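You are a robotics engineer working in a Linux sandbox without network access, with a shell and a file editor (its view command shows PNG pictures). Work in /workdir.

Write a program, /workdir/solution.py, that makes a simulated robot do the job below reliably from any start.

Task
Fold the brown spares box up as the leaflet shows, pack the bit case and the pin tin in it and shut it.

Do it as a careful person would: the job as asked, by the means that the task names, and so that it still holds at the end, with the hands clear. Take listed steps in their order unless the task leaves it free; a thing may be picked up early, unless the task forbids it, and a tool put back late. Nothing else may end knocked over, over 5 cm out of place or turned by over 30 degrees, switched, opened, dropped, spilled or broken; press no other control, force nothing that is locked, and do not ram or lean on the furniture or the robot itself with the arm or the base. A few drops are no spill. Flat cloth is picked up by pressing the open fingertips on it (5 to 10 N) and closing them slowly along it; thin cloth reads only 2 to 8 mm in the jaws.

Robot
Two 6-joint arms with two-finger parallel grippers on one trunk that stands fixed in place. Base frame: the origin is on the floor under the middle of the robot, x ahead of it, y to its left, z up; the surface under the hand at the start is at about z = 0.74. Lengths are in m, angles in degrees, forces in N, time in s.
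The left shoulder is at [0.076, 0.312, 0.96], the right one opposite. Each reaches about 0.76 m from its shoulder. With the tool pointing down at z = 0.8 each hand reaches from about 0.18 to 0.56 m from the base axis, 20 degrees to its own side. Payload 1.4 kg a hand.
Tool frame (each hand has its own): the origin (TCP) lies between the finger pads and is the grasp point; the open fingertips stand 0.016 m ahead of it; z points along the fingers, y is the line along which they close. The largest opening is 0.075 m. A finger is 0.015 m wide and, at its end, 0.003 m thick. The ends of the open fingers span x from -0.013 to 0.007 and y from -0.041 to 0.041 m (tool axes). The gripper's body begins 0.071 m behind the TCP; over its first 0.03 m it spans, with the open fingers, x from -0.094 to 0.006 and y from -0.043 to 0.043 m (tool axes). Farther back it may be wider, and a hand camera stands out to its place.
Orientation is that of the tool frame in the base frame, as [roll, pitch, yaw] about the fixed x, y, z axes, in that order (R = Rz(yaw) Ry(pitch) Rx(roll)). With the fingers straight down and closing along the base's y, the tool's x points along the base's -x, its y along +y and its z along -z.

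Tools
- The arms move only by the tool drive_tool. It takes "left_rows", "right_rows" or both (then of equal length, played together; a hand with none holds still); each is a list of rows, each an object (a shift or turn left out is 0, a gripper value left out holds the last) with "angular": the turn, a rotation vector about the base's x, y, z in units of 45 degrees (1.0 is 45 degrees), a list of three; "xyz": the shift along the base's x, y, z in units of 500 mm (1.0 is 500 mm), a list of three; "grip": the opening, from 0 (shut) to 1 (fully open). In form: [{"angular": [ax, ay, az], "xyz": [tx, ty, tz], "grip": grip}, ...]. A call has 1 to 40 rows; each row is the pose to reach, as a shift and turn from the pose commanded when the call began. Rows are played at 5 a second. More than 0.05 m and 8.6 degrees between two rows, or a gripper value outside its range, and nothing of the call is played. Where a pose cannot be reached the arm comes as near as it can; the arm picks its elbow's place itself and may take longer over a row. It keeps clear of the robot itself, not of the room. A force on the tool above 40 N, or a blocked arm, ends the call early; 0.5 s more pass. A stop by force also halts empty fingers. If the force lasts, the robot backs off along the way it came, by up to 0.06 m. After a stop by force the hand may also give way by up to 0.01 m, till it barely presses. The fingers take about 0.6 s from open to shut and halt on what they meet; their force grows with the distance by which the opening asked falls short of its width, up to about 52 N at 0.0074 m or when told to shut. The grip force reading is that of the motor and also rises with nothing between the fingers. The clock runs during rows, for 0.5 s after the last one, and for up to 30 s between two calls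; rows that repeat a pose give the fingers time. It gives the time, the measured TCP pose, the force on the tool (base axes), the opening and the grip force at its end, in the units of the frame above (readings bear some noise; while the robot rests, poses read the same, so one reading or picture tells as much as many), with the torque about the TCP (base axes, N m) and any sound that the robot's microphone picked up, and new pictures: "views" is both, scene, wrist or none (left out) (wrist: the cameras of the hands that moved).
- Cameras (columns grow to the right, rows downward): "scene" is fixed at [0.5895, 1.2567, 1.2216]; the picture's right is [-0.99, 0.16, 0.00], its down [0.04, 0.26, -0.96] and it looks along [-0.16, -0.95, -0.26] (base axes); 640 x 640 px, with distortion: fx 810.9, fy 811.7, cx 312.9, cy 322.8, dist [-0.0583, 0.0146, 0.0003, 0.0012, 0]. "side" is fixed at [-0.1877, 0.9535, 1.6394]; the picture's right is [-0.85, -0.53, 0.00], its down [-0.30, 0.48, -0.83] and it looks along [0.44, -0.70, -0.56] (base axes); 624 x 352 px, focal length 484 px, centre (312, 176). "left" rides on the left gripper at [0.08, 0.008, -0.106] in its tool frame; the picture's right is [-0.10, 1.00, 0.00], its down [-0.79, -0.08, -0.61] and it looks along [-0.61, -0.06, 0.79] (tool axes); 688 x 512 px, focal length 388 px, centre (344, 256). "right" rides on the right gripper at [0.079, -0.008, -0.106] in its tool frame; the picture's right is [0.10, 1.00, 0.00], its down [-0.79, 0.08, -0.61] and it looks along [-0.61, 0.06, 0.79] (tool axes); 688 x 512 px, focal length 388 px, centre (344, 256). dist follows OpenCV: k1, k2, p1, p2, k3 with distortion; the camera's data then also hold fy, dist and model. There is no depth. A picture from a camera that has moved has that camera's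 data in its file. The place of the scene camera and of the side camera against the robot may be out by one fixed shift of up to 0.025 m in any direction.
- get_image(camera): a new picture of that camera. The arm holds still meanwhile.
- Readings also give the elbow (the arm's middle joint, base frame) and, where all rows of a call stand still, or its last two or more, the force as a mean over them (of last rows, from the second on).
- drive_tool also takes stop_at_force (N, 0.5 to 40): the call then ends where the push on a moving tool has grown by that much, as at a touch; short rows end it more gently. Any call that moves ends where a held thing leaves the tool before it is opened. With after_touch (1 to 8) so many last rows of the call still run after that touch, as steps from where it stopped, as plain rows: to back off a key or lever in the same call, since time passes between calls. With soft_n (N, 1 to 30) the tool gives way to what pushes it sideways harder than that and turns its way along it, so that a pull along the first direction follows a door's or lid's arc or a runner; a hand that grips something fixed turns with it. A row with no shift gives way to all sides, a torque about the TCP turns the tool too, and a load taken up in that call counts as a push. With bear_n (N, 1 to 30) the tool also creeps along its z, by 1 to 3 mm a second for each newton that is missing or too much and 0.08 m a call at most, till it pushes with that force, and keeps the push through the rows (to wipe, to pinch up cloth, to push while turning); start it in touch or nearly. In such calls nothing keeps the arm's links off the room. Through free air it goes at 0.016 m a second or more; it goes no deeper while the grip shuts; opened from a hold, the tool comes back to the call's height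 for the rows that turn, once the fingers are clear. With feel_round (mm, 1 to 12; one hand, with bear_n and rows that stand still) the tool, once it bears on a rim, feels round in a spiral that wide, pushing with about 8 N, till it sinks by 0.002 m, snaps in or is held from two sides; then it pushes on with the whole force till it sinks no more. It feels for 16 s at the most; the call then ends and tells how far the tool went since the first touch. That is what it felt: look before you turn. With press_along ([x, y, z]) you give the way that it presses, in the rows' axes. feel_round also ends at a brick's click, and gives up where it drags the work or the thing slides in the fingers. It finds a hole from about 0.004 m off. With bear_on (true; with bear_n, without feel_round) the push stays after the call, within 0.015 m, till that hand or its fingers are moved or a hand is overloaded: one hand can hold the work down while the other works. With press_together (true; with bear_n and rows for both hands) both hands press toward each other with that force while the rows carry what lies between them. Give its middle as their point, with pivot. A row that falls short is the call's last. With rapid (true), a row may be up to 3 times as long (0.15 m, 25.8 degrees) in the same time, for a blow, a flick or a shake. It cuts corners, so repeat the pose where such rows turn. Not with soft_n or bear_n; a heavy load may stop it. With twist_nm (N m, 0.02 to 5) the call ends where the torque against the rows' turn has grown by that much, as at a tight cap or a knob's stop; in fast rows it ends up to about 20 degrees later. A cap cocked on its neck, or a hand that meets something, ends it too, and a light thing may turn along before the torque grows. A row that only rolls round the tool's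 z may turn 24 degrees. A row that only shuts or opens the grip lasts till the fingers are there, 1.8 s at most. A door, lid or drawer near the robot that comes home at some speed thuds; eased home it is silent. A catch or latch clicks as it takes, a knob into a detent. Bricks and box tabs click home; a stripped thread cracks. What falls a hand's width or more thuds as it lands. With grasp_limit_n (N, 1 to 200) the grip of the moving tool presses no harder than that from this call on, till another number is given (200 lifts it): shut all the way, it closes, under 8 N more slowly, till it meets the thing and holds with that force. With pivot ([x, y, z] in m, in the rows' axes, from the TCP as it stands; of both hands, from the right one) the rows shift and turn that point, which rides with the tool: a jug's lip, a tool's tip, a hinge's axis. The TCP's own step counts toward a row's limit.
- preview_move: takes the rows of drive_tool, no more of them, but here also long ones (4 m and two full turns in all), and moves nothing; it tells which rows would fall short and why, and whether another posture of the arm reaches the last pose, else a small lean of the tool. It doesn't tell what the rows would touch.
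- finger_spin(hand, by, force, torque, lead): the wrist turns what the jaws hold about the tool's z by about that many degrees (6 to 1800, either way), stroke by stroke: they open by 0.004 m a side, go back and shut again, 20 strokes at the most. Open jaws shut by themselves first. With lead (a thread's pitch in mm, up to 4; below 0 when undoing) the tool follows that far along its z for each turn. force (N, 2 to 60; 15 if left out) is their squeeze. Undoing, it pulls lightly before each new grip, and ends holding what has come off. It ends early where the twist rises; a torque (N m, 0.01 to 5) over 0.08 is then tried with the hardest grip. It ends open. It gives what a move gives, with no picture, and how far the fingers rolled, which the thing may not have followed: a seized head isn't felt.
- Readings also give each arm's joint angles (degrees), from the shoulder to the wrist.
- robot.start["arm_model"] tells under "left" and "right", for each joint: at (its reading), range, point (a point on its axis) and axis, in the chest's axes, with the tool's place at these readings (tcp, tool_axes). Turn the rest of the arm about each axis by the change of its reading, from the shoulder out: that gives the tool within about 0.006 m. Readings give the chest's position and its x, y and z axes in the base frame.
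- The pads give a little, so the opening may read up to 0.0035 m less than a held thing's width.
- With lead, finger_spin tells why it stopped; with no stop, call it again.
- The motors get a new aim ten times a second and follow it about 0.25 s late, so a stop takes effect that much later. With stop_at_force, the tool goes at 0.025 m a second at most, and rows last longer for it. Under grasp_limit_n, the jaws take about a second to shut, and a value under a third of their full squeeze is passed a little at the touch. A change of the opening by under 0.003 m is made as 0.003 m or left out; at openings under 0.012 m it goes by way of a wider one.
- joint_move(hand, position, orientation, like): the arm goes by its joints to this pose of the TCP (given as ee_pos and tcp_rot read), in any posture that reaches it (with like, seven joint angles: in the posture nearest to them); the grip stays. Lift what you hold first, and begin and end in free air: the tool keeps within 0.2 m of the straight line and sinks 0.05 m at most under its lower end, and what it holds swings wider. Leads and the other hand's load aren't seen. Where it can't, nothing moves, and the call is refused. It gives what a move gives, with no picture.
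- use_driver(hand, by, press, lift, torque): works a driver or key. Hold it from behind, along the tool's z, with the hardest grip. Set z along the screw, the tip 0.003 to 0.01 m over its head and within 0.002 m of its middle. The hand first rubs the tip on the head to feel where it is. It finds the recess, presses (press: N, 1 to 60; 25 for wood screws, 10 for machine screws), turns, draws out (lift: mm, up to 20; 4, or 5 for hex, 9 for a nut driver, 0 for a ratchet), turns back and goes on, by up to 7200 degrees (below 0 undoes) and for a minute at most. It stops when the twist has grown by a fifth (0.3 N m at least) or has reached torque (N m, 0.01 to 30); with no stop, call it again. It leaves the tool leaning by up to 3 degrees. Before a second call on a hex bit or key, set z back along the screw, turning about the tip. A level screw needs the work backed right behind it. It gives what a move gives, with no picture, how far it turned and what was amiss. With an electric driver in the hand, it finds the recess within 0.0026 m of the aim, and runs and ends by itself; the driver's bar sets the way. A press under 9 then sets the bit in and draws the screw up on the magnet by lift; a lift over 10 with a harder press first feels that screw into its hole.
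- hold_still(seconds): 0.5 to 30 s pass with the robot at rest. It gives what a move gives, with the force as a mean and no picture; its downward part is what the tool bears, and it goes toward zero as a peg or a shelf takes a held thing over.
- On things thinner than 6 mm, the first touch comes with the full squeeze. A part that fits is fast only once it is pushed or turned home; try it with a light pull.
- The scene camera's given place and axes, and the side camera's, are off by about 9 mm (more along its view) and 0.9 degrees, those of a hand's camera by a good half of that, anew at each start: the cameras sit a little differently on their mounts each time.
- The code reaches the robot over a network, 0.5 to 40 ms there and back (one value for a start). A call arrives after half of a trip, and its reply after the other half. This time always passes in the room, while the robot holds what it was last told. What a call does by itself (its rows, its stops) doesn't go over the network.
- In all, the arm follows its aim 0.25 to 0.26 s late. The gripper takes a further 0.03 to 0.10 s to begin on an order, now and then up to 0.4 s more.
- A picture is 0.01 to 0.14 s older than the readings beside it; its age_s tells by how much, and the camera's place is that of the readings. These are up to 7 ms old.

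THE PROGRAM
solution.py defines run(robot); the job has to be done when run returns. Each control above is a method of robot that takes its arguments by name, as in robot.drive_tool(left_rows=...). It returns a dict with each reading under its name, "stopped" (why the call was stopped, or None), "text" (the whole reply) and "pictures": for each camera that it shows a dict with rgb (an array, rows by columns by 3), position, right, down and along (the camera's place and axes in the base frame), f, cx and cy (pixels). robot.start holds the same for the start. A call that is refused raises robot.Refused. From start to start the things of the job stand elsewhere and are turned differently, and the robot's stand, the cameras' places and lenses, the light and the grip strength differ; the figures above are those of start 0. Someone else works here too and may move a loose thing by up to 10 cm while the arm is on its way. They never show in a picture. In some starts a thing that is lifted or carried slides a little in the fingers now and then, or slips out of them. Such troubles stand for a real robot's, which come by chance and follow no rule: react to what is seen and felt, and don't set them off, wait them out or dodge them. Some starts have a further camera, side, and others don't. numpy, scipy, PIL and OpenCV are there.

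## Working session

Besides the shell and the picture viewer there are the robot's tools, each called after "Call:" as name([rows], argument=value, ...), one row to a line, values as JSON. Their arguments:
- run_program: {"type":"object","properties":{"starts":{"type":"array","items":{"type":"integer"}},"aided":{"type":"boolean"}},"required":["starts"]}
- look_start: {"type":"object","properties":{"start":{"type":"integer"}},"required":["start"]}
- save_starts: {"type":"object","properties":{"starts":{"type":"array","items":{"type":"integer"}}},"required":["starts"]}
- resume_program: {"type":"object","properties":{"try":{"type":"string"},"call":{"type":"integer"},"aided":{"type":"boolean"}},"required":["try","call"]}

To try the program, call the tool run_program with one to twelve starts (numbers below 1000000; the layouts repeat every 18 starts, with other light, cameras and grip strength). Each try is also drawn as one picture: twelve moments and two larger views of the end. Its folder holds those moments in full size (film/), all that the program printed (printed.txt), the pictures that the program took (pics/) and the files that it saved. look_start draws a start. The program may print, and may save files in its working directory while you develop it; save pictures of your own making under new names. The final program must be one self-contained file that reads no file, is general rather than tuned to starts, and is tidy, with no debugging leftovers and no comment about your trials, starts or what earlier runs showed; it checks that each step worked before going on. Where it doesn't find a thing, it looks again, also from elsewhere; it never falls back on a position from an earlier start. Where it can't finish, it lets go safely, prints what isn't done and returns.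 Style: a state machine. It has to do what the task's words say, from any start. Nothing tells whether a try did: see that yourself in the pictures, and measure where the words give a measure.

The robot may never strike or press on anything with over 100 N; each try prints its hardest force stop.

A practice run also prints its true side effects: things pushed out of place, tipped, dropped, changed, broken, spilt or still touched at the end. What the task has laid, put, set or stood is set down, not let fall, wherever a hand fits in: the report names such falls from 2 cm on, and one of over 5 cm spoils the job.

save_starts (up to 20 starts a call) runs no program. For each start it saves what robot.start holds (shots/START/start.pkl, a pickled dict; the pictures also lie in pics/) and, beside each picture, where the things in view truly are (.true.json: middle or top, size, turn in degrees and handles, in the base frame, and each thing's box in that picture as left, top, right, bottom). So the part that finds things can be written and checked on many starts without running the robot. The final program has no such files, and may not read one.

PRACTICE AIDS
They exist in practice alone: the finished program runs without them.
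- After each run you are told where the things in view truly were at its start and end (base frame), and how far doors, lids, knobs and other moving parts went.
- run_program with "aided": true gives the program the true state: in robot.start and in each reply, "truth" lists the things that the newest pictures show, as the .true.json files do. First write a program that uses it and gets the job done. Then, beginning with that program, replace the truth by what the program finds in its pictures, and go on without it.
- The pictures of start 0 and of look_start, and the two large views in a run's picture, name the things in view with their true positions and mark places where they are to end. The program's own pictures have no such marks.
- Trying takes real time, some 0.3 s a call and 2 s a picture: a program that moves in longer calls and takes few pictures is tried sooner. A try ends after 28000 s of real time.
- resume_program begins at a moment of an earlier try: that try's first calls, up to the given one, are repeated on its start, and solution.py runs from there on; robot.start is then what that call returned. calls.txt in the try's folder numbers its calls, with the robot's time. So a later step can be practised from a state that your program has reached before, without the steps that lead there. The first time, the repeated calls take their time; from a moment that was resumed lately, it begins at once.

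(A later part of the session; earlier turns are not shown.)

```bash
cd /workdir; cat src/6_fold.py
```

```text
# ---------------------------------------------------------------- folding

TRAY_PLACE = on_table(0.384, 0.075)       # where the box stands while its sides and front are folded up, ...
ROLL_PLACE = on_table(0.395, 0.075)       # ... while the front is rolled over, ...
LID_PLACE = on_table(0.34, 0.105, 7)      # ... and from then on
DRAG_SPOTS = ((0, 113), (48, 76), (-48, 76), (-83, 74), (-130, 68), (83, 74), (120, 70), (200, 70))


def swing(angle):
    """The back's and the lid's angles when the lid has been pushed this far round in all."""
    back = np.interp(angle, (73, 132, 145, 155, 165, 180), (40, 75, 82, 86, 88, 89))
    return {"back": back, "lid": angle - back}


class Folder(Bench):
    """The moves that fold the box. Creases spring back, so each is bent too far and held there."""

    def at(self, spot, rot, opening=0.0, push=(0, 0, 0), at=(0, 0, 0)):
        return touch(self.box.pose, spot, rot, opening, push, at)

    def reached(self, side):
        """Where the hand's working point has got to, in the box frame (mm)."""
        return apply(inv(self.box.pose) @ self.rig[side].tool, self.rig[side].way.point) / MM

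    def tipping(self, point, axis, degrees):
        """The motion that turns the box about a line of its own frame."""
        return self.box.pose @ about(np.array(point) * MM, axis, degrees) @ inv(self.box.pose)

    def on_base(self, side, v):
        e = SIDES[side]
        return self.at((0, v, CARD), hand(-e * 25, 22, -e * 65))

    def beside(self, side, v, z, lean=35, push=(0, 0, 0)):
        e = SIDES[side]
        return self.at((0, e * v, z), hand(0, lean, -e * 80), push=push)

    def hold_down(self, side, way, newtons):
        self.travel({side: way.up(77)})
        self.play({side: [way.up(12)]}, 0.2)
        self.play({side: [way, way.pressing(newtons)]}, 0.06)

    def let_go(self, side, opening=35):
        way = self.risen(side)
        self.play({side: [way, way.opened(opening)]}, grasp_limit_n=FULL_GRIP)
        self.lift(side)

    def grip(self, side, thickness, newtons=FULL_GRIP):
        """Shut the jaws on card."""
        self.play({side: [self.rig[side].way.opened(0)]}, hold=0.6, grasp_limit_n=newtons)
        if not thickness - 2.6 < self.rig[side].opening < thickness + 5:
            raise Trouble(f"the {side} hand has missed the card")

    def shift(self, side, way, goal):
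        """Slide the box to the goal with the hand that grips it. Gives the hand's new waypoint."""
        way = way.moved(goal @ inv(self.box.pose))
        self.play({side: [way.pressing(1)]}, 0.06, 15, 0.4)
        self.box = self.box.at(goal)
        return way

    def drag(self, goal):
        """Slide the flat blank to the goal under two fingers. To turn it, they stand near its panels' corners."""
        avoid, poses = self.obstacles(), [blend(self.box.pose, goal, s) for s in np.linspace(0, 1.04, 5)]
        spots = [np.array([apply(where, np.array((u, e * v, CARD)) * MM) for where in poses])
                 for side, e in SIDES.items() for u, v in DRAG_SPOTS if v < SIDE_FOLD or self.box[side + " side"] < 5]

        def track(side, path):
            for lean in (15, 5, 25, 35, 45):
                rot = turn(X, -SIDES[side] * 5) @ hand(0, lean, self.rig[side].facing(path.mean(0)) / 2)
                ways = [touch(pose(p=spot), (0, 0, 0), rot) for spot in path]
                if (self.fits(side, [ways[0].up(60), *ways, ways[-1].up(60)])
                        and self.fits(side, [ways[0].up(60), ways[0].up(14)], avoid)):
                    return ways

        pairs = [(left, right) for left, right in permutations(spots, 2) if (left - right)[:, 1].min() > 0.125]
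        for pair in sorted(pairs, key=lambda pair: np.linalg.norm((pair[0] - pair[1])[2] - Y * 0.225)):
            tracks = {side: track(side, path) for side, path in zip(SIDES, pair)}
            if all(tracks.values()):
                self.approach({side: ways[0].up(60) for side, ways in tracks.items()})
                self.haul(tracks, 11)
                self.lift(*SIDES, by=45)
                self.box = self.box.at(goal)
                return
        raise Trouble("the blank is out of reach")

    def lift_side(self, side):
        """Pinch a flat side's edge against a finger that stands on the base, and tip it up."""
        e, width = SIDES[side], 135 - SIDE_FOLD

        def pinch(tilt, span, opening, v=66):
            rot = turn(X, e * tilt) @ hand(0, 0.6 * max(0, tilt - 10) - 1)
            return self.at((0, e * v, CARD), rot, opening, (0, 0, -22), (3, -e * span / 2, 0))

        first = pinch(-4, WIDE, WIDE, 64)
        self.approach({side: first.pressing(0).up(67), OTHER[side]: self.beside(OTHER[side], 170, 130, 15)})
        self.play({side: [first.pressing(0).up(12)]}, 0.15)
        self.play({side: [first.pressing(0).up(1), first]}, 0.05)
        self.play({side: [pinch(tilt, 68, 50) for tilt in (-4, -4, *np.arange(-4, -0.9, 0.5))]}, 0.05, hold=0,
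                  grasp_limit_n=15)
        inside, path = self.rig[side].opening - width, []
        for angle in range(4, 60, 4):
            edge = inside + width * cos(angle), width * sin(angle) - CARD / 2
            if bearing(edge) < 24:
                tilt = bearing(edge)
                path.append(pinch(tilt, np.hypot(*edge), 50))
        self.play({side: path}, 0.08, 25, 0.6)
        wide = pinch(tilt, WIDE, WIDE)
        self.play({side: [wide, wide.pressing(0), wide.pressing(0).up(7), pinch(0, WIDE, WIDE).pressing(0).up(57)]},
                  grasp_limit_n=FULL_GRIP)

    def fold_side(self, side):
        e, other = SIDES[side], OTHER[side]

        def arc(angle, newtons=0.0, radius=30.0):
            c, s = cos(angle), sin(angle)
            return self.beside(side, SIDE_FOLD + radius * c + 3 * s, CARD / 2 + radius * s - 3 * c,
                               push=(0, -e * newtons * s, newtons * c))

        hold = self.on_base(other, e * 5)
        self.approach({side: self.beside(side, 130, 70, 15), other: hold.up(77)})
        self.play({side: [self.beside(side, 152, 25)], other: [hold.up(17)]}, 0.2)
        self.play({side: [self.beside(side, 145, 12), self.beside(side, 138, 2.5)],
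                   other: [hold, hold.pressing(18)]}, 0.06)
        self.play({side: [self.beside(side, 131, 3), arc(12, 1, 38)]
                   + [arc(a, min(5, a / 8), max(30, 40 - a / 5)) for a in (*range(20, 136, 8), 138)]}, 0.05, hold=4)
        self.play({side: [arc(a) for a in range(135, 55, -15)] + [self.beside(side, 120, 60)]})
        self.lift(side, other)

    def on_ear(self, side, end, angle, radius):
        """The spot low on an ear's outside where a fingertip pushes it, and the push's direction."""
        name, k = f"{side} {end} ear", 1 if end == "back" else -1
        return self.box.on(name, (k * (EAR_FOLD + radius), SIDES[side] * 107, -6), {name: angle, side + " side": 82})

    def fold_back_ear(self, side):
        """Push the ear round with the inner finger, and squeeze it against the side."""
        e = SIDES[side]

        def jaws(spot, angle, opening, push=(0, 0, 0)):
            rot = turn(X, -e * np.interp(angle, (40, 85), (31, 0))) @ hand(e * np.interp(angle, (10, 75), (55, 0)), 5, 0)
            return self.at(spot, rot, opening, push, (0, -e * opening / 2, 0))

        def ear(angle, newtons=0.0):
            spot, normal = self.on_ear(side, "back", angle, 36)
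            return jaws(spot, angle, np.interp(angle, (45, 80), (0, 117 - e * spot[1])), normal * newtons)

        self.play({side: [ear(-25).up(60), ear(-25)]}, 0.15)
        self.play({side: [ear(a, 2.2 * (a > 0)) for a in range(-25, 76, 10)]}, 0.06, hold=0)
        self.play({side: [ear(a, 2) for a in range(85, 126, 10)]}, 0.06, hold=0)
        self.play({side: [jaws((37, e * 76, 18), 125, 16)]}, 0.02, hold=3)
        self.play({side: [ear(a) for a in range(120, 74, -15)] + [ear(75).up(60)]})

    def fold_front_ear(self, side):
        e = SIDES[side]

        def ear(angle, newtons=0.0):
            lean, toward, radius = (np.interp(angle, (0, 45, 90, 135), values) for values in
                                    ((38, 31, 20, 12), (100, 66, 32, 35), (42, 41, 39, 36)))
            spot, normal = self.on_ear(side, "front", angle, radius)
            return self.at(spot, hand(-e * (110 + max(0, angle) / 9), lean, -e * toward), push=normal * newtons)

        self.play({side: [self.at((-60, e * 150, 110), hand(-e * 70, 20, -e * 90)), ear(-25).up(60), ear(-25)]}, 0.15)
        self.play({side: [ear(a, 2.6 * (a > 0)) for a in (*range(-25, 136, 12), 138)]}, 0.07, hold=3)
        self.play({side: [ear(a) for a in range(135, 44, -15)] + [ear(45).up(60)]}, 0.12)

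    def fold_ears(self, side, ends):
        """Fold the side's ears at these ends in, and push the side upright again."""
        e, other = SIDES[side], OTHER[side]
        hold = self.on_base(other, -e * 50)
        self.approach({side: self.beside(side, 150, 110, 15), other: hold.up(77)})
        self.hold_down(other, hold, 20)
        for end in ends:
            (self.fold_front_ear if end == "front" else self.fold_back_ear)(side)
        outside = [self.beside(side, 130, 90, 25), self.beside(side, 125, 30, 25)]
        self.play({side: outside + [self.beside(side, 92, 30, 25, (0, -2 * e, 0))]}, 0.12, hold=1.6)
        self.play({side: outside[::-1]}, 0.12)
        self.lift(other)

    def on_side(self, side, u, angle, lean):
        """The open jaws astride a standing side."""
        e = SIDES[side]
        spot, _ = self.box.on(side + " side", (u, e * 107, CARD / 2), {side + " side": angle})
        return self.at(spot, turn(X, -e * (90 - angle)) @ hand(0, lean), 30)

    def scoop(self, spot, angle, lean, push):
        """The left hand's lower finger under the left edge of a panel that has swung so far up
        (> 0: toward the robot), at this spot of the box frame."""
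        rot = turn(Y, -angle / 3.5)
        tip = spot + rot @ (10 * sin(0.7 * angle), 0, -8)
        return self.at(np.maximum(tip, (-np.inf, -np.inf, 5.5)), rot @ turn(X, -60) @ hand(0, lean), WIDE, push,
                       (0, WIDE / 2, 0))

    def raise_front(self):
        """Tilt the box by its right side, slip a finger under the front and swing that up."""
        def arc(angle, share=1.0, v=76):
            radius = 54 + 0.2 * max(0, angle - 30)
            force = share * spring(angle) / (radius * MM)
            return self.scoop((-FOLD - radius * cos(angle), v, CARD / 2 + radius * sin(angle)), -angle, -14,
                              (force * sin(angle), -share * angle / 30, force * cos(angle)))

        wall, outside = self.on_side("right", 0, self.box["right side"], 5), arc(0, 0, 114)
        self.approach({"right": wall.up(60), "left": outside.up(70)})
        self.play({"right": [wall], "left": [outside.up(10)]}, 0.15)
        self.grip("right", CARD)
        wall, pivot = wall.opened(0), self.box.on("right side", (0, -107, CARD / 2))[0]
        tilt = self.tipping((253, 0, 0), Y, 5) @ self.tipping(pivot, X, 18)
        self.play({"right": [wall.moved(tilt)], "left": [outside]}, 0.05, 15)
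        self.play({"left": [arc(0, 0)]}, 0.06)
        self.play({"right": [wall.up(5)]}, 0.04, 15)
        self.let_go("right", 30)
        self.hold_down("right", self.at((-12, -25, CARD), hand(45, 34, 80)), 24)
        self.play({"left": [arc(a) for a in (*range(15, 61, 9), 65, 71, 77, 83, 90)]}, 0.06, hold=4)
        self.play({"left": [arc(a, 0) for a in range(81, 53, -9)] + [arc(54, 0, 140), self.beside("left", 170, 110)]})
        self.lift("right")

    def roll_front(self):
        """Push the front upright, roll it over the ears, squeeze it flat and let its tabs into their slots."""
        def jaws(spot, lean, opening, finger, push):
            return self.at(spot, turn(Y, -lean) @ hand(-90, 22), opening, push, (3, finger * opening / 2, 0))

        def curl(front, roll, lean, push, opening=0.0, away=0.0):
            spot, _ = self.box.on("inner", (INNER_FOLD - 24, 36, -away - 3 * cos(roll)),
                                  {"front": front, "top": roll / 2, "inner": roll / 2})
            return jaws(spot, lean, opening, 1, push)

        def cup(front, away=0.0):
            """The jaws round a front that is rolled already, but not latched."""
            spot, normal = self.box.on("front", (-FOLD - 33, 36, -away), {"front": front})
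            way = jaws(spot, np.interp(front, (50, 88), (36, 22)), np.interp(front, (50, 88), (72, 52)), -1,
                       normal * max(0, front - 52) / 10)
            return replace(way, point=way.point * (1, -1, 1))

        def squeeze(z, opening, lean, push):
            return jaws((-64, 36, z), lean, opening, -1, push)

        wall = self.take("right", self.on_side("right", 15, self.box["right side"], 3), CARD, FULL_GRIP, ROLL_PLACE)
        self.play({"right": [way.pressing(12) for way in (wall, self.on_side("right", 15, 88, 3).opened(0))]}, 0.05, 20)
        self.look({"right side": 88, "front": self.box["front"]}, ["left"])

        front = self.box["front"]
        angles = np.linspace(front, 88, 6)
        if self.box["top"] + self.box["inner"] < 50:
            first = curl(front - 4, 0, 19, (0, 0, 0), away=12)
            moves = ([curl(a, 0, 24, (2.4 * (a - front) / (88 - front), 0, 0)) for a in angles],
                     [curl(88, a, 24, (3.8, 0, 0), 2.5 * a) for a in (5, 10, 15, 20)],
                     [curl(88, a, 23, (4.9 - a / 36, 0, (30 - a) / 8), 50) for a in range(30, 91, 10)])
        else:
            first = cup(front, 10)
            moves = ([cup(a) for a in angles],)
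        self.travel({"left": first.moved(pose(p=(-0.01, 0, 0.06)))})
        self.play({"left": [first]}, 0.12)
        for path in moves:
            self.play({"left": path}, 0.05, hold=0.4)
        if self.reached("left")[0] < -42:
            raise Trouble("the front has not rolled over")
        self.play({"left": [squeeze(28, 40, 15, (2, 0, -8)), squeeze(24, 36, 8, (1, 0, -6)),
                            squeeze(20, 33, 3, (0, 0, -4))]}, 0.04)
        self.play({"left": [squeeze(17, 26, 0, (0, 0, -3)), squeeze(15, 22, 0, (0, 0, -2)),
                            squeeze(13, 10, 0, (0, 0, -2)).opened(0)]}, 0.01, hold=1)
        self.let_go("right", 30)
        self.seat_tabs()

    def press_top(self):
        """Press the right hand's fingertips on the rolled front."""
        top = self.at((-52, -52, 47), hand(15, 30, 85))
        self.play({"right": [top.up(43), top.up(8)]})
        self.play({"right": [top.up(1), top.pressing(18)]}, 0.05, hold=0.6)

    def seat_tabs(self):
        """Squeeze and ease the rolled front under the right hand's push, until its tabs click."""
        squeezing = self.rig["left"].way.pressing(3)
        self.press_top()
        for _ in range(5):
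            self.play({"left": [squeezing.opened(14)]}, hold=1)
            if self.latched:
                break
            self.play({"left": [squeezing]}, hold=0.8)
        way = self.risen("left")
        self.play({"left": [way, way.opened(30 if self.latched else 60)]})
        self.lift(*SIDES, by=60)

    def take(self, side, way, thickness, newtons, goal):
        """Come down on a wall, grip it and slide the box to the goal. Gives the hand's waypoint."""
        self.approach({side: way.up(65)})
        self.play({side: [way]}, 0.12)
        self.grip(side, thickness, newtons)
        return self.shift(side, way.opened(0), goal)

    def grab_front(self, lean=35):
        return self.take("right", self.at((-58.3, -50, 24), hand(90, lean), 35), 3 * CARD, 16, LID_PLACE)

    def slide(self, goal):
        """Take the box to the goal by a standing side, which spares the front's tabs."""
        motion, avoid = goal @ inv(self.box.pose), self.obstacles()
        for u, lean, side in product((-10, 20, -30), (5, 17, -7, 30), self.standing_sides()):
            way = self.on_side(side, u, self.box[side + " side"], lean).up(7)
            ways = [way.up(65), way, way.moved(motion), way.moved(motion).up(65)]
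            if self.fits(side, ways) and self.fits(side, [way.up(65), way.up(35)], avoid):
                self.park(OTHER[side])
                self.take(side, way, CARD, FULL_GRIP, goal)
                return self.let_go(side, 30)
        raise Trouble("the box is out of reach")

    def standing_sides(self):
        return [side for side in SIDES if self.box[side + " side"] > 55]

    def raise_back(self):
        """Tilt the box by its front, slip a finger under the lid and swing lid and back up."""
        def arc(angle, share=1.0, v=108):
            lid = min(angle / 4, 15) + max(0, angle - 105)
            force = share * (spring(angle - lid) / 0.105 if angle <= 105 else spring(lid) / 0.062)
            spot, _ = self.box.on("lid", (FOLD + 105, v, CARD / 2), {"back": angle - lid, "lid": lid})
            return self.scoop(spot, angle, 10, (-force * sin(angle), -share * angle / 60, force * cos(angle)))

        front, outside = self.grab_front(), arc(0, 0, 143)
        self.travel({"left": outside.up(70)})
        self.play({"left": [outside.up(10)], "right": [front.moved(self.tipping((-63, 0, 0), Y, -9))]}, 0.15, 30)
        self.play({"left": [outside.up(5), arc(0, 0).up(5)]}, 0.06)
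        self.play({"left": [arc(15)], "right": [front.pressing(12)]}, 0.04, 15)
        self.play({"left": [arc(a) for a in (*range(20, 61, 10), *range(70, 116, 9))]}, 0.08, hold=3)
        self.play({"left": [arc(a, 0) for a in range(105, 55, -10)] + [arc(55, 0, 160), self.beside("left", 180, 140)]})
        self.let_go("right")

    def astride(self, side, panel, spot, slant, angles=None, push=(0, 0, 0)):
        """The shut jaws on both faces of a panel, come from its far edge at a slant from the hand's side."""
        e, motion = SIDES[side], self.box.local(panel, angles)
        rot = motion[:3, :3] @ turn(Z, e * slant) @ ((0, 0, -1), (e, 0, 0), (0, -e, 0))
        return self.at(apply(motion, np.array(spot) * (1, e, 1) * MM) / MM, rot, 0, push)

    def on_wing(self, side, angles=None, push=(0, 0, 0)):
        return self.astride(side, side + " wing", (LID_FOLD + 75, WING_FOLD + 21, CARD / 2), 38, angles, push)

    def leftward(self, way, mm):
        return way.moved(pose(p=self.box.pose[:3, 1] * mm * MM))

    def crease_lid(self):
        """Tilt the box until the left wing is in reach, and bend the lid against the back by it."""
        back, lid = self.box["back"], self.box["lid"]

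        def bent(angle, share=1.0):
            force = share * spring(angle, 2 * WING_FOLD) / (WALL * MM)
            return self.on_wing("left", {"lid": angle}, (force * sin(back), 0, -force * cos(back)))

        front, tilt = self.grab_front(), pose(p=X * 0.012) @ self.tipping((-63, 0, 0), Y, -25)
        self.play({"right": [front.moved(tilt).pressing(3)]}, 0.15)
        rot = self.on_wing("left", {"lid": lid + 8}).pose[:3, :3]
        wing = Way(tilt @ pose(rot, self.on_wing("left").pose[:3, 3]), 50)
        self.travel({"left": self.leftward(wing, 40)})
        self.play({"left": [wing]}, 0.08)
        self.grip("left", CARD)
        self.play({"left": [bent(30)], "right": [replace(front, push=self.box.pose[:3, :3] @ (-2, 0, -12))]}, 0.08, 25)
        self.play({"left": [bent(45), bent(64)]}, 0.08, 25, 3)
        self.play({"left": [bent(52, 0.6), bent(40, 0.2), bent(32, 0)]}, 0.08, 25)
        way = self.risen("left").opened(30)
        self.play({"left": [way, way.back(50)]})
        self.let_go("right")

    def twist_wing(self, side):
        def wing(angle):
            return self.on_wing(side, {side + " wing": angle})

        first = self.on_wing(side).opened(50)
        self.travel({side: first.back(40)})
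        self.play({side: [first]}, 0.08)
        self.grip(side, CARD)
        self.play({side: [wing(a) for a in np.linspace(self.box[side + " wing"], 138, 13)]}, hold=3)
        self.play({side: [wing(a) for a in np.linspace(138, 80, 6)] + [wing(80).opened(25)]
                   + [wing(a).opened(35).back(50) for a in (80, 60, 40, 20)]})

    def squeeze_wing(self, side):
        """Push a standing wing inward with a fingertip, and squeeze it against the lid."""
        def jaws(v, before, behind, push=(0, 0), out=76):
            push = self.box.local("lid")[:3, :3] @ (0, -SIDES[side] * push[0], push[1])
            return self.astride(side, "lid", (LID_FOLD + out, v, (before - behind) / 2), 60, None,
                                push).opened(before + behind)

        hold = self.rig[OTHER[side]].way
        inward = [jaws(97, 27, 9), jaws(90, 29, 9, (1.2, 0.3)), jaws(82, 27, 4, (2.5, 0)), jaws(72, 23, 0, (3.5, 0)),
                  jaws(64, 16, 0, (4, 0)), jaws(58, 10, 0, (4, 0))]
        against = [replace(hold, push=-way.push, point=apply(inv(hold.pose) @ way.pose, way.point)) for way in inward]
        self.play({side: [jaws(112, 27, 9)]})
        self.play({side: inward, OTHER[side]: against}, 0.04, hold=3)
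        self.play({side: [jaws(60, 25, 0), jaws(62, 42, 0), jaws(62, 50, 7), jaws(112, 50, 7, out=140)],
                   OTHER[side]: [hold]}, 0.08)

    def fold_wing(self, side):
        """Clamp the lid with the other hand and tilt the box by it into reach. A twist sets the wing
        nearly square, and a squeeze so square that it will pass inside the side."""
        other, level = OTHER[side], self.box
        tilt = self.tipping((-63, 0, 0), Y, level["back"] + level["lid"] - 100)
        hold = self.astride(other, "lid", (FLAP_FOLD - 12, 56, CARD / 2), 64)
        self.approach({other: hold.opened(50).back(44), side: self.beside(side, 130, 190, 15)})
        self.play({other: [hold.opened(50)]}, 0.08)
        self.grip(other, CARD)
        self.play({other: [hold.moved(blend(np.eye(4), tilt, s)) for s in (0.5, 1)]}, 0.08, 25)
        self.box = level.at(tilt @ level.pose)
        self.twist_wing(side)
        self.squeeze_wing(side)
        self.play({other: [hold.moved(blend(tilt, np.eye(4), s)) for s in (0.5, 1)]}, 0.08, 25)
        self.box = level.bent({side + " wing": 89})
        self.play({other: [hold.opened(30), hold.opened(30).back(44)]})

    def fold_flap(self):
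        """Tilt the box until the flap is in reach, and twist that in, giving with the lid."""
        back, lid = self.box["back"], self.box["lid"]

        def flap(angle):
            give = np.clip(143 - back - lid - 0.8 * angle, 51 - back - lid, 0) / 2
            return self.astride("left", "flap", (FLAP_FOLD + 14, 40, CARD / 2), 28,
                                {"back": back + give, "lid": lid + give, "flap": angle})

        front, tilt = self.grab_front(lean=45), self.tipping((-63, 0, 0), Y, -12)
        self.play({"right": [front.moved(tilt).pressing(3)]})
        first = flap(self.box["flap"]).moved(tilt).opened(50)
        self.travel({"left": self.leftward(first, 65)})
        self.play({"left": [first]}, 0.08)
        self.grip("left", CARD)
        angles = np.linspace(self.box["flap"] + 18, 112, 11)
        self.play({"left": [flap(a) for a in angles], "right": [front.pressing(10)]}, hold=4)
        last = flap(62).opened(30)
        self.play({"left": [flap(a) for a in np.linspace(112, 62, 6)] + [last, last.back(50)]})
        self.lift("left", by=50)
        self.let_go("right")

    def ridge(self, angle, flap, share=0.0, away=0.0, wide=None, newtons=0.0):
        """The right hand's jaws across the ridge between lid and flap, bending the flap that far in;
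        or, with `wide` (opening, lean), only the finger on the lid."""
        angles = {**swing(angle), "flap": flap}
        lid, lid_normal = self.box.on("lid", (FLAP_FOLD - 22, -5, -away - (0 if wide else 3)), angles)
        tip, flap_normal = self.box.on("flap", (FLAP_FOLD + 21, -5, -away), angles)
        lever = (tip - self.box.on("lid", (LID_FOLD, 0, 0), angles)[0]) * MM
        fu, fz = share * np.linalg.solve([flap_normal[::2], (-lever[2], lever[0])],
                                         (0.195 * max(0, flap - 60), spring(angles["lid"], 2 * WING_FOLD)))
        opening, lean = wide or (np.linalg.norm(lid - tip), bearing((lid - tip)[::2]))
        return self.at(lid, turn(Y, -lean) @ hand(90, 30), opening, (fu, 0, fz) + newtons * lid_normal,
                       (3, -opening / 2, 0))

    def backstop(self, away=0.0, newtons=0.0):
        return self.at((68 + away, -5, 33), hand(-75, 32, -125), push=(-newtons, 0, 0))

    def shut(self):
        """Hold the box down by a corner and swing the lid over; then back it from behind,
        bend the flap in behind the front and press it home."""
        def swinging(angle, away=0.0):
            wide = 72, np.interp(angle, (75, 130), (12, 0))
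            return self.ridge(angle, 62, away=away, wide=wide, newtons=0.02 * (angle - rest))

        rest = self.box["back"] + self.box["lid"]
        first = swinging(rest, 16 + 45 * cos(rest))
        corner = self.at((-55.5, 78, 47), hand(-80, 48, -86), 4, at=(6, 0, 0))
        self.approach({"left": corner.up(60), "right": first.back(70)})
        self.play({"left": [corner.up(8)], "right": [first]})
        self.play({"left": [corner.up(1), corner.pressing(15)]}, 0.05)
        self.play({"right": [swinging(angle) for angle in np.linspace(rest, 138, 9)]}, 0.06, hold=0.4)
        if self.reached("right")[0] > 18:
            raise Trouble("the lid has stuck")
        self.play({"left": [corner, corner.up(5).back(50)], "right": [swinging(138), swinging(142)]})
        self.play({"left": [self.beside("left", 150, 120), self.backstop(14).up(70), self.backstop(14)],
                   "right": [swinging(149)]}, 0.12)
        self.play({"left": [self.backstop()], "right": [self.ridge(149, 62, newtons=1)]}, 0.04)
        tuck = ([self.ridge(149, flap, 0.45) for flap in (70, 80, 88, 95, 100, 104)]
                + [self.ridge(angle, 104, 0.45) for angle in (152, 157, 160, 163, 165, 167)])
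        self.play({"right": tuck, "left": [self.backstop(0, max(0, way.push @ self.box.pose[:3, 0] - 1))
                                           for way in tuck]}, 0.03, 15)
        home = [self.ridge(167, 104, wide=wide, newtons=2) for wide in ((35, 15), (42, -6))]
        home += [self.ridge(angle, 90, wide=(42, -6), newtons=n) for angle, n in ((174, 3), (178, 3.5))]
        self.play({"right": home, "left": [self.backstop(0, 1)]}, 0.03, 15, 2)
        self.play({"left": [self.backstop(8)]})
        self.lift(*SIDES)
```

```bash
cd /workdir; cat src/7_pack.py src/8_job.py; cat dev/go.sh dev/mk.sh dev/w.py; cat /tmp/e.py /tmp/c.py; cat dev/looks.py
```

```text
# ---------------------------------------------------------------- packing

SLOTS = {"bit case": -35, "pin tin": 37}                  # v of each item's place in the box
HOMES = {"left": (0.35, 0.34), "right": (0.35, -0.11)}    # where each hand has things best in reach
PACKING_LEANS = (15, 7, 22, 29)                           # those that keep the hand off lid and front
HOVER, LOW, HIGH = 70, 14, 53                             # heights of looking, carrying and passing the walls, mm


def raised(where, mm):
    return pose(p=Z * mm * MM) @ where


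def holding(where, lean):
    """The open jaws across an item."""
    return touch(where, (0, 0, 3.5 + 7 * sin(lean)), hand(0, lean), WIDE - 3)


class Packer(Bench):
    """The moves that fetch the items, park them and put them in the box. A plan is
    the hand to use, its waypoints from hovering over the item on, and the skill to use them."""

    def packed(self, name):
        if name not in self.items:
            return False
        u, v, _ = apply(inv(self.box.pose), item_solid(name, self.items[name])).T / MM
        v = v * np.sign(SLOTS[name])
        return self.latched and -54 < u.min() and u.max() < 58 and -8 < v.min() and v.max() < 81

    def in_the_way(self, name, zone):
        return name in self.items and (footprint([item_solid(name, self.items[name])]) & zone).any()

    def hands_for(self, name):
        return sorted(SIDES, key=lambda side: np.linalg.norm(self.items[name][:2, 3] - self.rig[side].points[0, :2]))

    def clear(self, name, poses, height):
        """Whether the item can pass through these poses at this height (mm)."""
        solids = self.box.solids() + [item_solid(other, self.items[other]) for other in self.items if other != name]
        blocked = footprint([solid for solid in solids if solid[:, 2].max() > TABLE + (height - 4) * MM])
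        blocked = (distance_to(blocked) < 0.008) | (self.room < 0.008)
        blocked &= distance_to(footprint([item_solid(name, poses[0])])) > 0.008
        swept = [item_solid(name, blend(a, b, s)) for a, b in zip(poses, poses[1:]) for s in np.linspace(0, 1, 12)]
        return not (footprint(swept) & blocked).any()

    def grips(self, side, where, leans, avoid):
        """An item's poses, either way round, and the leans in which this hand can take it."""
        for lean, flip in product(leans, (0, 180)):
            way = holding(where @ pose(turn(Z, flip)), lean)
            if self.fits(side, [way, way.up(HOVER)], avoid):
                yield where @ pose(turn(Z, flip)), lean

    def plan_packing(self, name):
        avoid = self.obstacles(name)
        for side in self.hands_for(name):
            slot, over, beside = (self.box.pose @ pose(p=np.array(spot) * MM) for spot in
                                  ((0, SLOTS[name], CARD), (-8, SLOTS[name], HIGH), (10, SIDES[side] * 155, 0)))
            for where, lean in self.grips(side, self.items[name], PACKING_LEANS, avoid):
                if np.abs(apply(inv(self.box.pose), where[:3, 3])[:2]).max() < SIDE_FOLD * MM:
                    route = [raised(where, HIGH)]
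                else:
                    height = LOW if self.clear(name, [where, beside], LOW) else HIGH
                    route = [raised(where, height), raised(beside, height), raised(beside, HIGH)]
                ways = [holding(stop, lean) for stop in (*route, over, raised(slot, 32), slot)]
                narrow = [way.opened(ITEMS[name][1]) for way in ways]
                if self.fits(side, narrow[:-2], avoid) and self.fits(side, narrow[-3:]):
                    return side, [holding(where, lean).up(HOVER), holding(where, lean), *ways], self.carry
        return self.plan_parking(name, footprint([]))

    def plan_parking(self, name, zone):
        """Take the item as near to a hand's home as can be, outside the zone: carried, or else towed."""
        avoid, start = self.obstacles(name), self.items[name]
        others = [item_solid(other, self.items[other]) for other in self.items if other != name]
        space = np.min([distance_to(footprint(self.box.solids() + others)), distance_to(zone) + 0.02, self.room], 0)
        for side in self.hands_for(name):
            spots = np.array(list(product(np.arange(0.23, 0.58, 0.02), np.arange(-0.45, 0.55, 0.02))))
            spots = spots[(look_up(space, spots) > 0.065) & (SIDES[side] * (spots[:, 1] - self.box.pose[1, 3]) > 0)]
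            spots = sorted(spots, key=lambda spot: np.linalg.norm(spot - HOMES[side]))
            for where, lean in self.grips(side, start, (15, 5, 27, 38), avoid):
                for spot, turned in product(spots[:25], (0, 40, -40, 80, -80)):
                    end = on_table(*spot, self.rig[side].facing(spot) + turned)
                    ways = [holding(where, lean).up(HOVER)] + [holding(stop, lean) for stop in
                                                               (where, raised(where, LOW), raised(end, LOW), end)]
                    if (self.fits(side, [holding(end, 15).up(HOVER), holding(end, 15)], avoid)
                            and self.clear(name, [where, end], LOW) and self.fits(side, ways[2:], avoid)):
                        return side, ways, self.carry
            ends = (on_table(*spot, yaw_of(start)) for spot in spots if np.linalg.norm(spot - start[:2, 3]) > 0.03)
            ends = islice((end for end in ends if self.clear(name, [start, end], 0)), 25)
            for end in sorted(ends, key=lambda end: not any(self.grips(side, end, PACKING_LEANS[:2], avoid))):
                facing = self.rig[side].facing(start[:3, 3])
                for lean, turned, aside in product((20, 32, 42), (0, 60, -60), (0, 35, -35)):
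                    a, b = (touch(pose(p=stop[:3, 3]), (0, 0, ITEMS[name][2] + 2),
                                  hand(facing + turned, slope, facing + aside))
                            for stop, slope in ((start, lean), (end, 20)))
                    ways = [a.up(HOVER).opened(WIDE), a, b, b.up(HOVER).opened(WIDE)]
                    if self.fits(side, [a]) and self.fits(side, ways, avoid):
                        return side, ways, self.tow
        raise Trouble(f"no way to take the {name}")

    def sight(self, name, side):
        """Note the item from where the hand is, or forget it if it isn't there."""
        if self.note_item(name, [self.rig.view(side)]) > 16:
            self.items.pop(name)
            raise Trouble(f"the {name} is not where it was")

    def move(self, name, plan):
        """Hover over the item until a picture from there bears the plan out, and follow that."""
        side, ways, _ = plan()
        for _ in range(4):
            hover = ways[0]
            self.park(OTHER[side])
            self.travel({side: hover})
            self.sight(name, side)
            side, ways, skill = plan()
            distance, angle = gap(hover.pose, ways[0].pose)
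            if distance < 0.012 and angle < 12:
                skill(name, side, ways)
                return self.sight(name, side)
        raise Trouble(f"no steady view of the {name}")

    def carry(self, name, side, ways):
        width, arm = ITEMS[name][1], self.rig[side]
        self.play({side: ways[:2]}, 0.12)
        self.play({side: [ways[1].opened(width - 16)]}, hold=0.8, grasp_limit_n=30)
        held = arm.opening
        try:
            for way in ways[2:]:
                if abs(arm.opening - width) > 6:
                    raise Trouble(f"the {name} is not in the jaws")
                self.play({side: [way.opened(width - 16)]}, 0.1 if way is ways[-1] else 0.14, carrying=True)
        except Trouble:
            self.items.pop(name)
            if arm.opening > width - 6:
                self.set_down(side)
            raise
        loose = ways[-1].opened(held + 10)
        self.play({side: [loose, loose, loose.up(25), loose.up(HOVER).opened(held + 20)]}, grasp_limit_n=FULL_GRIP)

    def set_down(self, side):
        """Lower what the hand holds until it rests on something."""
        self.rig.relax(side)
        way = self.rig[side].way
        way = way.opened(way.opening - 16).up(min(0, (TABLE + 0.021 - way.pose[2, 3]) / MM))
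        self.play({side: [way]}, 0.03, carrying=True, stop_at_force=8)

    def tow(self, name, side, ways):
        _, a, b, away = ways
        self.haul({side: [a, b]}, 8)
        self.play({side: [away]}, 0.12)

    def find(self, name):
        """Look for an item: over the whole table, then from close by at each part of it."""
        if self.note_item(name, self.survey()) < 30:
            return
        for side, spot in product(SIDES, product((0.3, 0.58), (0.12, 0.36))):
            target = np.array(spot) * (1, SIDES[side])
            way = viewpoint(target, self.rig[side].facing(target), 0.5 * target[0] - 0.05, 0.36)
            if self.fits(side, [way], self.obstacles()):
                self.park(OTHER[side])
                self.travel({side: way})
                if self.note_item(name, [self.rig.view(side)]) < 30:
                    return


# ---------------------------------------------------------------- the state machine

WORK_ROOM = np.array([(0.2, 0.3), (0.5, 0.35), (0.56, 0.27), (0.48, -0.07), (0.39, -0.115), (0.26, -0.085)])   # for the hands


@dataclass
class State:
    """A step of the job: whether it is done, how to do it, and the angles it is to leave."""
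    name: str
    done: bool
    action: Callable
    angles: dict = field(default_factory=dict)
    tries: int = 4


def stages(where, goal):
    """The poses by way of which the box goes to the goal: a long turn is made there, in parts."""
    turned = wrap(yaw_of(goal) - yaw_of(where))
    if abs(turned) < 50:
        return [goal]
    parts = int(abs(turned) / 55) + 1
    return [on_table(*goal[:2, 3], yaw_of(where) + turned * i / parts)
            for i in range(int(gap(where, goal)[0] < 0.025), parts + 1)]


class Job(Folder, Packer):
    failed = False   # whether the last state ran into trouble

    def swept(self, poses):
        """The table map's cells that the box needs to pass through these poses."""
        return distance_to(footprint([solid for a, b in zip(poses, poses[1:]) for s in np.linspace(0, 1, 12)
                                      for solid in self.box.at(blend(a, b, s)).solids()])) < 0.012

    def placing(self, folding):
        """The states that bring the box to its place and keep the items out of its and the hands' way."""
        goal = LID_PLACE if self.latched else TRAY_PLACE
        distance, angle = gap(self.box.pose, goal)
        slack = 0.4 if self.failed else 2 if not folding else 1.2 if self.box["left side"] > 9 else 0.7
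        placed = distance < 0.014 * slack and angle < 4 * slack
        poses = [self.box.pose] + ([self.box.pose] if placed else stages(self.box.pose, goal))
        room = footprint([WORK_ROOM] if folding else [])
        for name in ITEMS:
            yield State(f"move the {name} out of the way",
                        self.packed(name) or not self.in_the_way(name, self.swept(poses[:2]) | room & placed),
                        partial(self.move, name, partial(self.plan_parking, name, self.swept(poses) | room)), tries=8)
        yield State("put the box in place", placed,
                    partial(self.slide if self.standing_sides() else self.drag, poses[1]), tries=14)

    def states(self):
        """All states in the leaflet's order."""
        yield State("find the blank", self.calibrated, self.calibrate, tries=3)
        if not self.calibrated:
            return
        box, lid = self.box, {name: self.box[name] for name in ("back", "lid")}
        shut, folding = box["back"] + box["lid"] > 170, box["flap"] < 45
        if not shut:
            for name in ITEMS:
                yield State(f"find the {name}", name in self.items, partial(self.find, name), tries=8)
            yield from self.placing(folding)
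        if not self.latched:
            for side in SIDES:
                name = side + " side"
                yield State(f"lift the {name}", box[name] > 9, partial(self.lift_side, side), {name: 18}, 7)
                yield State(f"fold the {name} up", box[name] > 55, partial(self.fold_side, side), {name: 77})
            for side in SIDES:
                ends = [end for end in ("back", "front") if box[f"{side} {end} ear"] < 65]
                yield State(f"fold the {side} ears in", not ends and box[side + " side"] > 69,
                            partial(self.fold_ears, side, ends),
                            {side + " side": 78, side + " front ear": 88, side + " back ear": 88})
            yield State("fold the front up", box["front"] > 30, self.raise_front, {"front": 45})
        yield State("roll the front over until its tabs click", self.latched, self.roll_front,
                    {"front": 88, "top": 85, "inner": 95, "left side": 88, "right side": 88})
        yield State("fold the back up", box["back"] > 32, self.raise_back, {"back": 44, "lid": 1})
        yield State("crease the lid", box["lid"] > 20, self.crease_lid, {**lid, "lid": 31})
        for side in SIDES:
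            name = side + " wing"
            yield State(f"fold the {name} in", box[name] > 70, partial(self.fold_wing, side), {**lid, name: 89})
        yield State("fold the flap in", not folding, self.fold_flap, {**lid, "flap": 61})
        for name in ITEMS:
            yield State(f"pack the {name}", shut or self.packed(name),
                        partial(self.move, name, partial(self.plan_packing, name)), tries=8)
        yield State("shut the lid", shut, self.shut, {**swing(180), "flap": 87})

    def back_off(self, side):
        """Stop pushing, let go and draw the hand away."""
        self.rig.relax(side)
        arm = self.rig[side]
        way = arm.way.opened(min(WIDE, arm.opening + 16))
        self.play({side: [way]}, hold=0.6, grasp_limit_n=FULL_GRIP)
        for path in ([way.back(35), way.back(35).up(40)], [way.back(35)], [way.up(50)],
                     [self.homeward(side, way, 30).up(35)]):
            if way.pose[2, 3] < TABLE + 0.22 and self.fits(side, path, leeway=0):
                return self.play({side: path}, 0.08)

    def attempt(self, action, *arguments):
        """Run an action. Gives whether it went through; if not, the hands are left free."""
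        try:
            action(*arguments)
            return True
        except Trouble as trouble:
            print("  trouble:", trouble)
        for side in SIDES:
            with suppress(Trouble):
                self.back_off(side)
        return False

    def run(self):
        tries = Counter()
        while state := next((state for state in self.states() if not state.done), None):
            tries[state.name] += 1
            if tries[state.name] > state.tries:
                break
            print(state.name)
            self.failed = not self.attempt(state.action)
            if self.calibrated and not any(self.attempt(self.look, state.angles) for _ in range(2)):
                break
        self.attempt(self.park, *SIDES)
        undone = [state.name for state in self.states() if not state.done]
        print("Not done: " + "; ".join(undone) if undone else "The box is folded, packed and shut.")


def run(robot):
    Job(robot).run()
# usage: go.sh STOP MAXT [run state-call]
cd /workdir; R=None; [ -n "$3" ] && R="'$(ls -d /workdir/runs/$3*|tail -1)/state$4.pkl'"
echo "VERBOSE=${V:-True}; STOP='$1'; MAXT=$2; RESUME=$R" > dev/cfg.py; sh dev/mk.sh dev/w.py dev/cfg.py dev/t2.py $X
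cd /workdir; cat src/[1-9]_*.py "$@" > solution.py

# ======== dev wrapper
import pickle, os, time
np.set_printoptions(linewidth=200,suppress=True,precision=1)
class Spy:
    NAMES={'front':'front wall','top':'wall top','inner':'inner wall','back':'back wall','flap':'lid flap','left wing':'left lid wing','right wing':'right lid wing'}
    def __init__(s,robot): s.r=robot; s.n=0; s.truth={}; s.start=robot.start; s.Refused=robot.Refused; s.t=0; s.off=None; s.seen={}; s.tr(robot.start)
    def tr(s,o):
        s.t=o.get('t',s.t)
        for t in o.get('truth') or []: s.truth[t['name'].replace('brown spares box','B')]=t
    def __getattr__(s,k):
        f=getattr(s.r,k)
        def g(**a):
            o=f(**a); s.n+=1; s.tr(o); s.last=o
            if k=='drive_tool':
                extra=[l for l in o['text'].split('\n') if not l.startswith(('t:','left_','right_','chest','head p','left joints allow','right joints allow','stops so far','stopped in'))]
                if extra or o['stopped']: print(f'  #{s.n} >>',o['stopped'],extra)
            return o
        return g
    def ang(s,n): return s.truth.get('B '+s.NAMES.get(n,n),{}).get('now',0)
    def pose(s,n='B'):
        b=s.truth[n]; T=on_table(*b['centre'][:2],b['yaw']+90*(n=='B'))
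        return T if s.off is None else s.off@T
    def changes(s):
        o=' '.join(''.join(w[0] for w in k[2:].split())+'=%.0f'%t['now'] for k,t in sorted(s.truth.items()) if 'now' in t and abs(t['now']-s.seen.get(k,0))>=1.5)
        s.seen.update({k:t['now'] for k,t in s.truth.items() if 'now' in t and abs(t['now']-s.seen.get(k,0))>=1.5}); return o
    def boxerr(s,B):
        if 'B' not in s.truth: return ''
        d=inv(B)@s.pose(); return 'box[%.0f %.0f %.0f]'%(*(d[:2,3]*1000),yaw_of(d))+(' t%s'%s.truth['B']['tilt'] if s.truth['B']['tilt'] else '')
def short(n): return ''.join(w[0] for w in n.split()) if ' ' in n else n
def spy_on(job,spy):
    rig=job.rig; play0=Rig.play; keep=[]
    def play(paths,*a,**k):
        try: return play0(rig,paths,*a,**k)
        finally:
            if job.box is not None and job.calibrated:
                o=[]
                for h in paths:
                    A=rig[h]; T=inv(job.box.pose)@A.tool
                    if T[2,3]<.17 and (VERBOSE or A.way.push.any()): o.append(f"{h[0]} {apply(T,A.way.point)*1000} F{np.round(job.box.pose[:3,:3].T@spy.last[h+'_force']).astype(int)} w{A.opening:.1f}/{spy.last[h+'_gripper_force']:.0f}")
                c=spy.changes()
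                if o or c: print(f'  #{spy.n}',*o,c,spy.boxerr(job.box.pose))
    job.play=rig.play=play
    def view(side):
        v=Rig.view(rig,side); p=spy.last['pictures'][side]
        pickle.dump(dict(pic={k:p[k] for k in('rgb','f','cx','cy')},eye=v.eye,q=v.q,side=side,truth=spy.truth,off=spy.off,box=job.box and (job.box.pose,job.box.angles)),open(f'view{spy.n:03d}.pkl','wb')); return v
    rig.view=view
    def look(expected=None,*a,**k):
        spy.looks=spy.__dict__.get("looks",0)+1
        r=type(job).look(job,expected,*a,**k); b=job.box
        print(f'  #{spy.n} t={spy.t:.0f} saw {b.pose[:2,3]*1000} {yaw_of(b.pose):.1f}',spy.boxerr(b.pose),' '.join(f'{short(n)}={b[n]:.0f}/{spy.ang(n):.0f}' for n in expected or ()),spy.changes()); return r
    job.look=look
def save(job,spy):
    d={k:v for k,v in job.__dict__.items() if k not in('rig','play','look','box','states','attempt')}
    arms={h:{**a.__dict__,'way':a.way.__dict__} for h,a in job.rig.arms.items()}
    pickle.dump(dict(d=d,arms=arms,box=job.box and job.box.__dict__,clicks=job.rig.clicks,spy={k:getattr(spy,k) for k in('n','truth','off','seen')}),open(f'state{spy.n}.pkl','wb'))
def load(job,spy,f):
    S=pickle.load(open(f,'rb')); job.__dict__.update(S['d']); job.rig.clicks=S.get('clicks',0); job.box=Box(**S['box']); spy.__dict__.update(S['spy'])
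    for h,a in S['arms'].items(): a['mount_error']=a['mount_error'] if a['mount_error'].ndim==2 else twist(a['mount_error']); job.rig[h].__dict__.update(a); job.rig[h].way=Way(**a['way']); job.rig[h].adrift=False
import sys; __name__='x'; exec(open('/workdir/dev/looks.py').read())
def logs(rgb):
    r,g,b=cv2.split(cv2.GaussianBlur(rgb.astype(np.float32),(0,0),.9)+4); return np.log(r/g),np.log(b/g),np.maximum(r,np.maximum(g,b))
H=np.zeros((2,200,200)); rng=[[-.5,.7],[-1.5,.5]]
for run in ['062','088','090','092_start33','086','075']:
  run=glob.glob(f'/workdir/runs/{run}*')[0]; casts={h:[] for h in SIDES}
  for f in sorted(glob.glob(run+'/view*.pkl')):
    d=pickle.load(open(f,'rb')); w,c,l=logs(d['pic']['rgb']); m=(w<0)&(c>-.6)&(w+c<-.18)&(l>50)
    casts[d['side']].append((np.median(w[m])+.13,np.median(c[m])+.17)); k=np.median(casts[d['side']],0); w-=k[0]; c-=k[1]
    if d['off'] is None: continue
    v=View(d['pic'],FA(d['eye']),d['q']); P,ang=truthof([d]); box=Box(P).bent({k:ang(k) for k in PANELS}); s=v.silhouette(box.solids(),1)
    for i,mask in enumerate((cv2.erode(s,np.ones((15,15)))>0,cv2.dilate(s,np.ones((25,25)))==0)):
        mask=mask&(l>55); H[i]+=np.histogram2d(w[mask],c[mask],200,rng)[0]
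im=np.dstack([np.log1p(H[1]/30)*28,np.log1p(H[1]/30)*18,np.log1p(H[0]/30)*30]).transpose(1,0,2).clip(0,255).astype('u1'); im=cv2.resize(im,None,fx=4.5,fy=4.5)
def px(w,c): return int((w+.5)/1.2*900),int((c+1.5)/2*900)
for w in np.arange(-.4,.7,.1): cv2.putText(im,'%.1f'%w,px(w,.48),0,.45,(255,255,255)); cv2.line(im,px(w,.4),px(w,.5),(255,255,255))
for c in np.arange(-1.4,.5,.2): cv2.putText(im,'%.1f'%c,px(-.5,c),0,.45,(255,255,255))
cv2.polylines(im,[np.array([px(.6,-1.32),px(.14,-.308),px(.14,-.084),px(.7,-.42)]),np.array([px(-.5,-.55),px(-.04,-.55),px(-.04,.08),px(-.5,.08)])],False,(0,255,0)); cv2.imwrite('/tmp/v.png',im)
import sys; A=sys.argv[1:]; __name__='x'; exec(open('/workdir/dev/looks.py').read())
np.set_printoptions(linewidth=200,suppress=True,precision=1)
run=glob.glob(f'/workdir/runs/{A[0]}*')[0]
ds=[(int(f[-7:-4]),pickle.load(open(f,'rb'))) for f in sorted(glob.glob(run+'/view*.pkl')) if int(f[-7:-4])<=int(A[1])]
vs=[View(d['pic'],FA(d['eye']),d['q']) for n,d in ds]; box=search(Box(np.eye(4)),vs[:4]); print(box.pose[:2,3],yaw_of(box.pose)); ims=[]
for (n,d),v in list(zip(ds,vs))[4:]:
    b,nb,sh=refine(match(box,[v])[0],[v],free=range(6),reaches=(24,14,8,5,3,3)); print(n,d['side'],nb,round(sh,2),v.eye[:3,3]*1e3)
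    im=d['pic']['rgb'][...,::-1].copy()
    for p in v.project(b.edges()[0]): cv2.circle(im,tuple(int(x) for x in p),1,(255,0,255),-1)
    cv2.putText(im,f'{n} {nb}',(10,40),0,1.3,(0,0,255),3); ims.append(cv2.resize(im,None,fx=.45,fy=.45,interpolation=cv2.INTER_AREA))
ims+=[ims[0]*0]*(-len(ims)%4); cv2.imwrite('/tmp/v.png',np.vstack([np.hstack(ims[i:i+4]) for i in range(0,len(ims),4)]))
# offline evaluation of look(): python3 dev/looks.py runglob...
import sys,glob,pickle,re,os,time
src=''.join(open(f).read() for f in sorted(glob.glob('/workdir/src/[1-9]_*.py'))); exec(src)
NAMES={'front':'front wall','top':'wall top','inner':'inner wall','back':'back wall','flap':'lid flap','left wing':'left lid wing','right wing':'right lid wing'}
class FA:
    def __init__(s,e): s.e=e
    def eye(s,q): return s.e
def short(n): return ''.join(w[0] for w in n.split()) if ' ' in n else n
def cases(pats):
  for run in sorted(sum((glob.glob(f'/workdir/runs/{p}*') for p in pats),[])):
    if not os.path.exists(run+'/log.txt'): continue
    last=None
    for l in open(run+'/log.txt'):
        if l[0] not in ' =' and not l.startswith(('cal','off')): last=l.strip()
        m=re.match(r'  #(\d+) t=\d+ saw',l)
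        if not m: continue
        n=int(m.group(1)); ds=[]
        while os.path.exists(f'{run}/view{n:03d}.pkl') and len(ds)<2: ds.insert(0,pickle.load(open(f'{run}/view{n:03d}.pkl','rb'))); n-=1
        if len(ds)<2 or ds[-1]['off'] is None: continue
        box=Box(*ds[0]['box']); lid={k:box[k] for k in('back','lid')}
        side='left' if 'left' in last else 'right'
        exp={} 
        if last.startswith('lift'): exp={side+' side':18}
        elif 'side up' in last: exp={side+' side':77}
        elif 'ears' in last: exp={side+' side':78,side+' front ear':88,side+' back ear':88}
        elif 'front up' in last: exp={'front':45}
        elif 'roll' in last: exp={"front": 88, "top": 85, "inner": 95, "left side": 88, "right side": 88}
        elif 'back up' in last: exp={'back':44,'lid':1}
        elif 'crease' in last: exp={**lid,'lid':31}
        elif 'wing' in last: exp={**lid,side+' wing':89}
        elif 'flap' in last: exp={**lid,'flap':61}
        elif 'shut' in last: exp={**swing(180),'flap':87}
        yield run[14:17],m.group(1),last,box,exp,ds
def truthof(ds):
    T=ds[-1]['truth']; b=T['B']; return ds[-1]['off']@on_table(*b['centre'][:2],b['yaw']+90),lambda n:T.get('B '+NAMES.get(n,n),{}).get('now',0)
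if __name__=='__main__':
  for run,n,last,box,exp,ds in cases(sys.argv[1:]):
    views=[View(d['pic'],FA(d['eye']),d['q']) for d in ds]; P,ang=truthof(ds); t0=time.time()
    b,borders,share=fitted([box.bent(exp),box] if exp else [box],views,exp)
    d=inv(b.pose)@P; bad=max([abs(b[k]-ang(k)) for k in exp if k not in('top','inner')]+[0])
    print(run,n,last[:22].ljust(22),'[%.0f %.0f %.0f]'%(*(d[:2,3]*1000),yaw_of(d)),borders,round(share,2),' '.join(f'{short(k)}={b[k]:.0f}/{ang(k):.0f}' for k in exp),'%.1fs'%(time.time()-t0),'<<<<'*int(bad>7))
```

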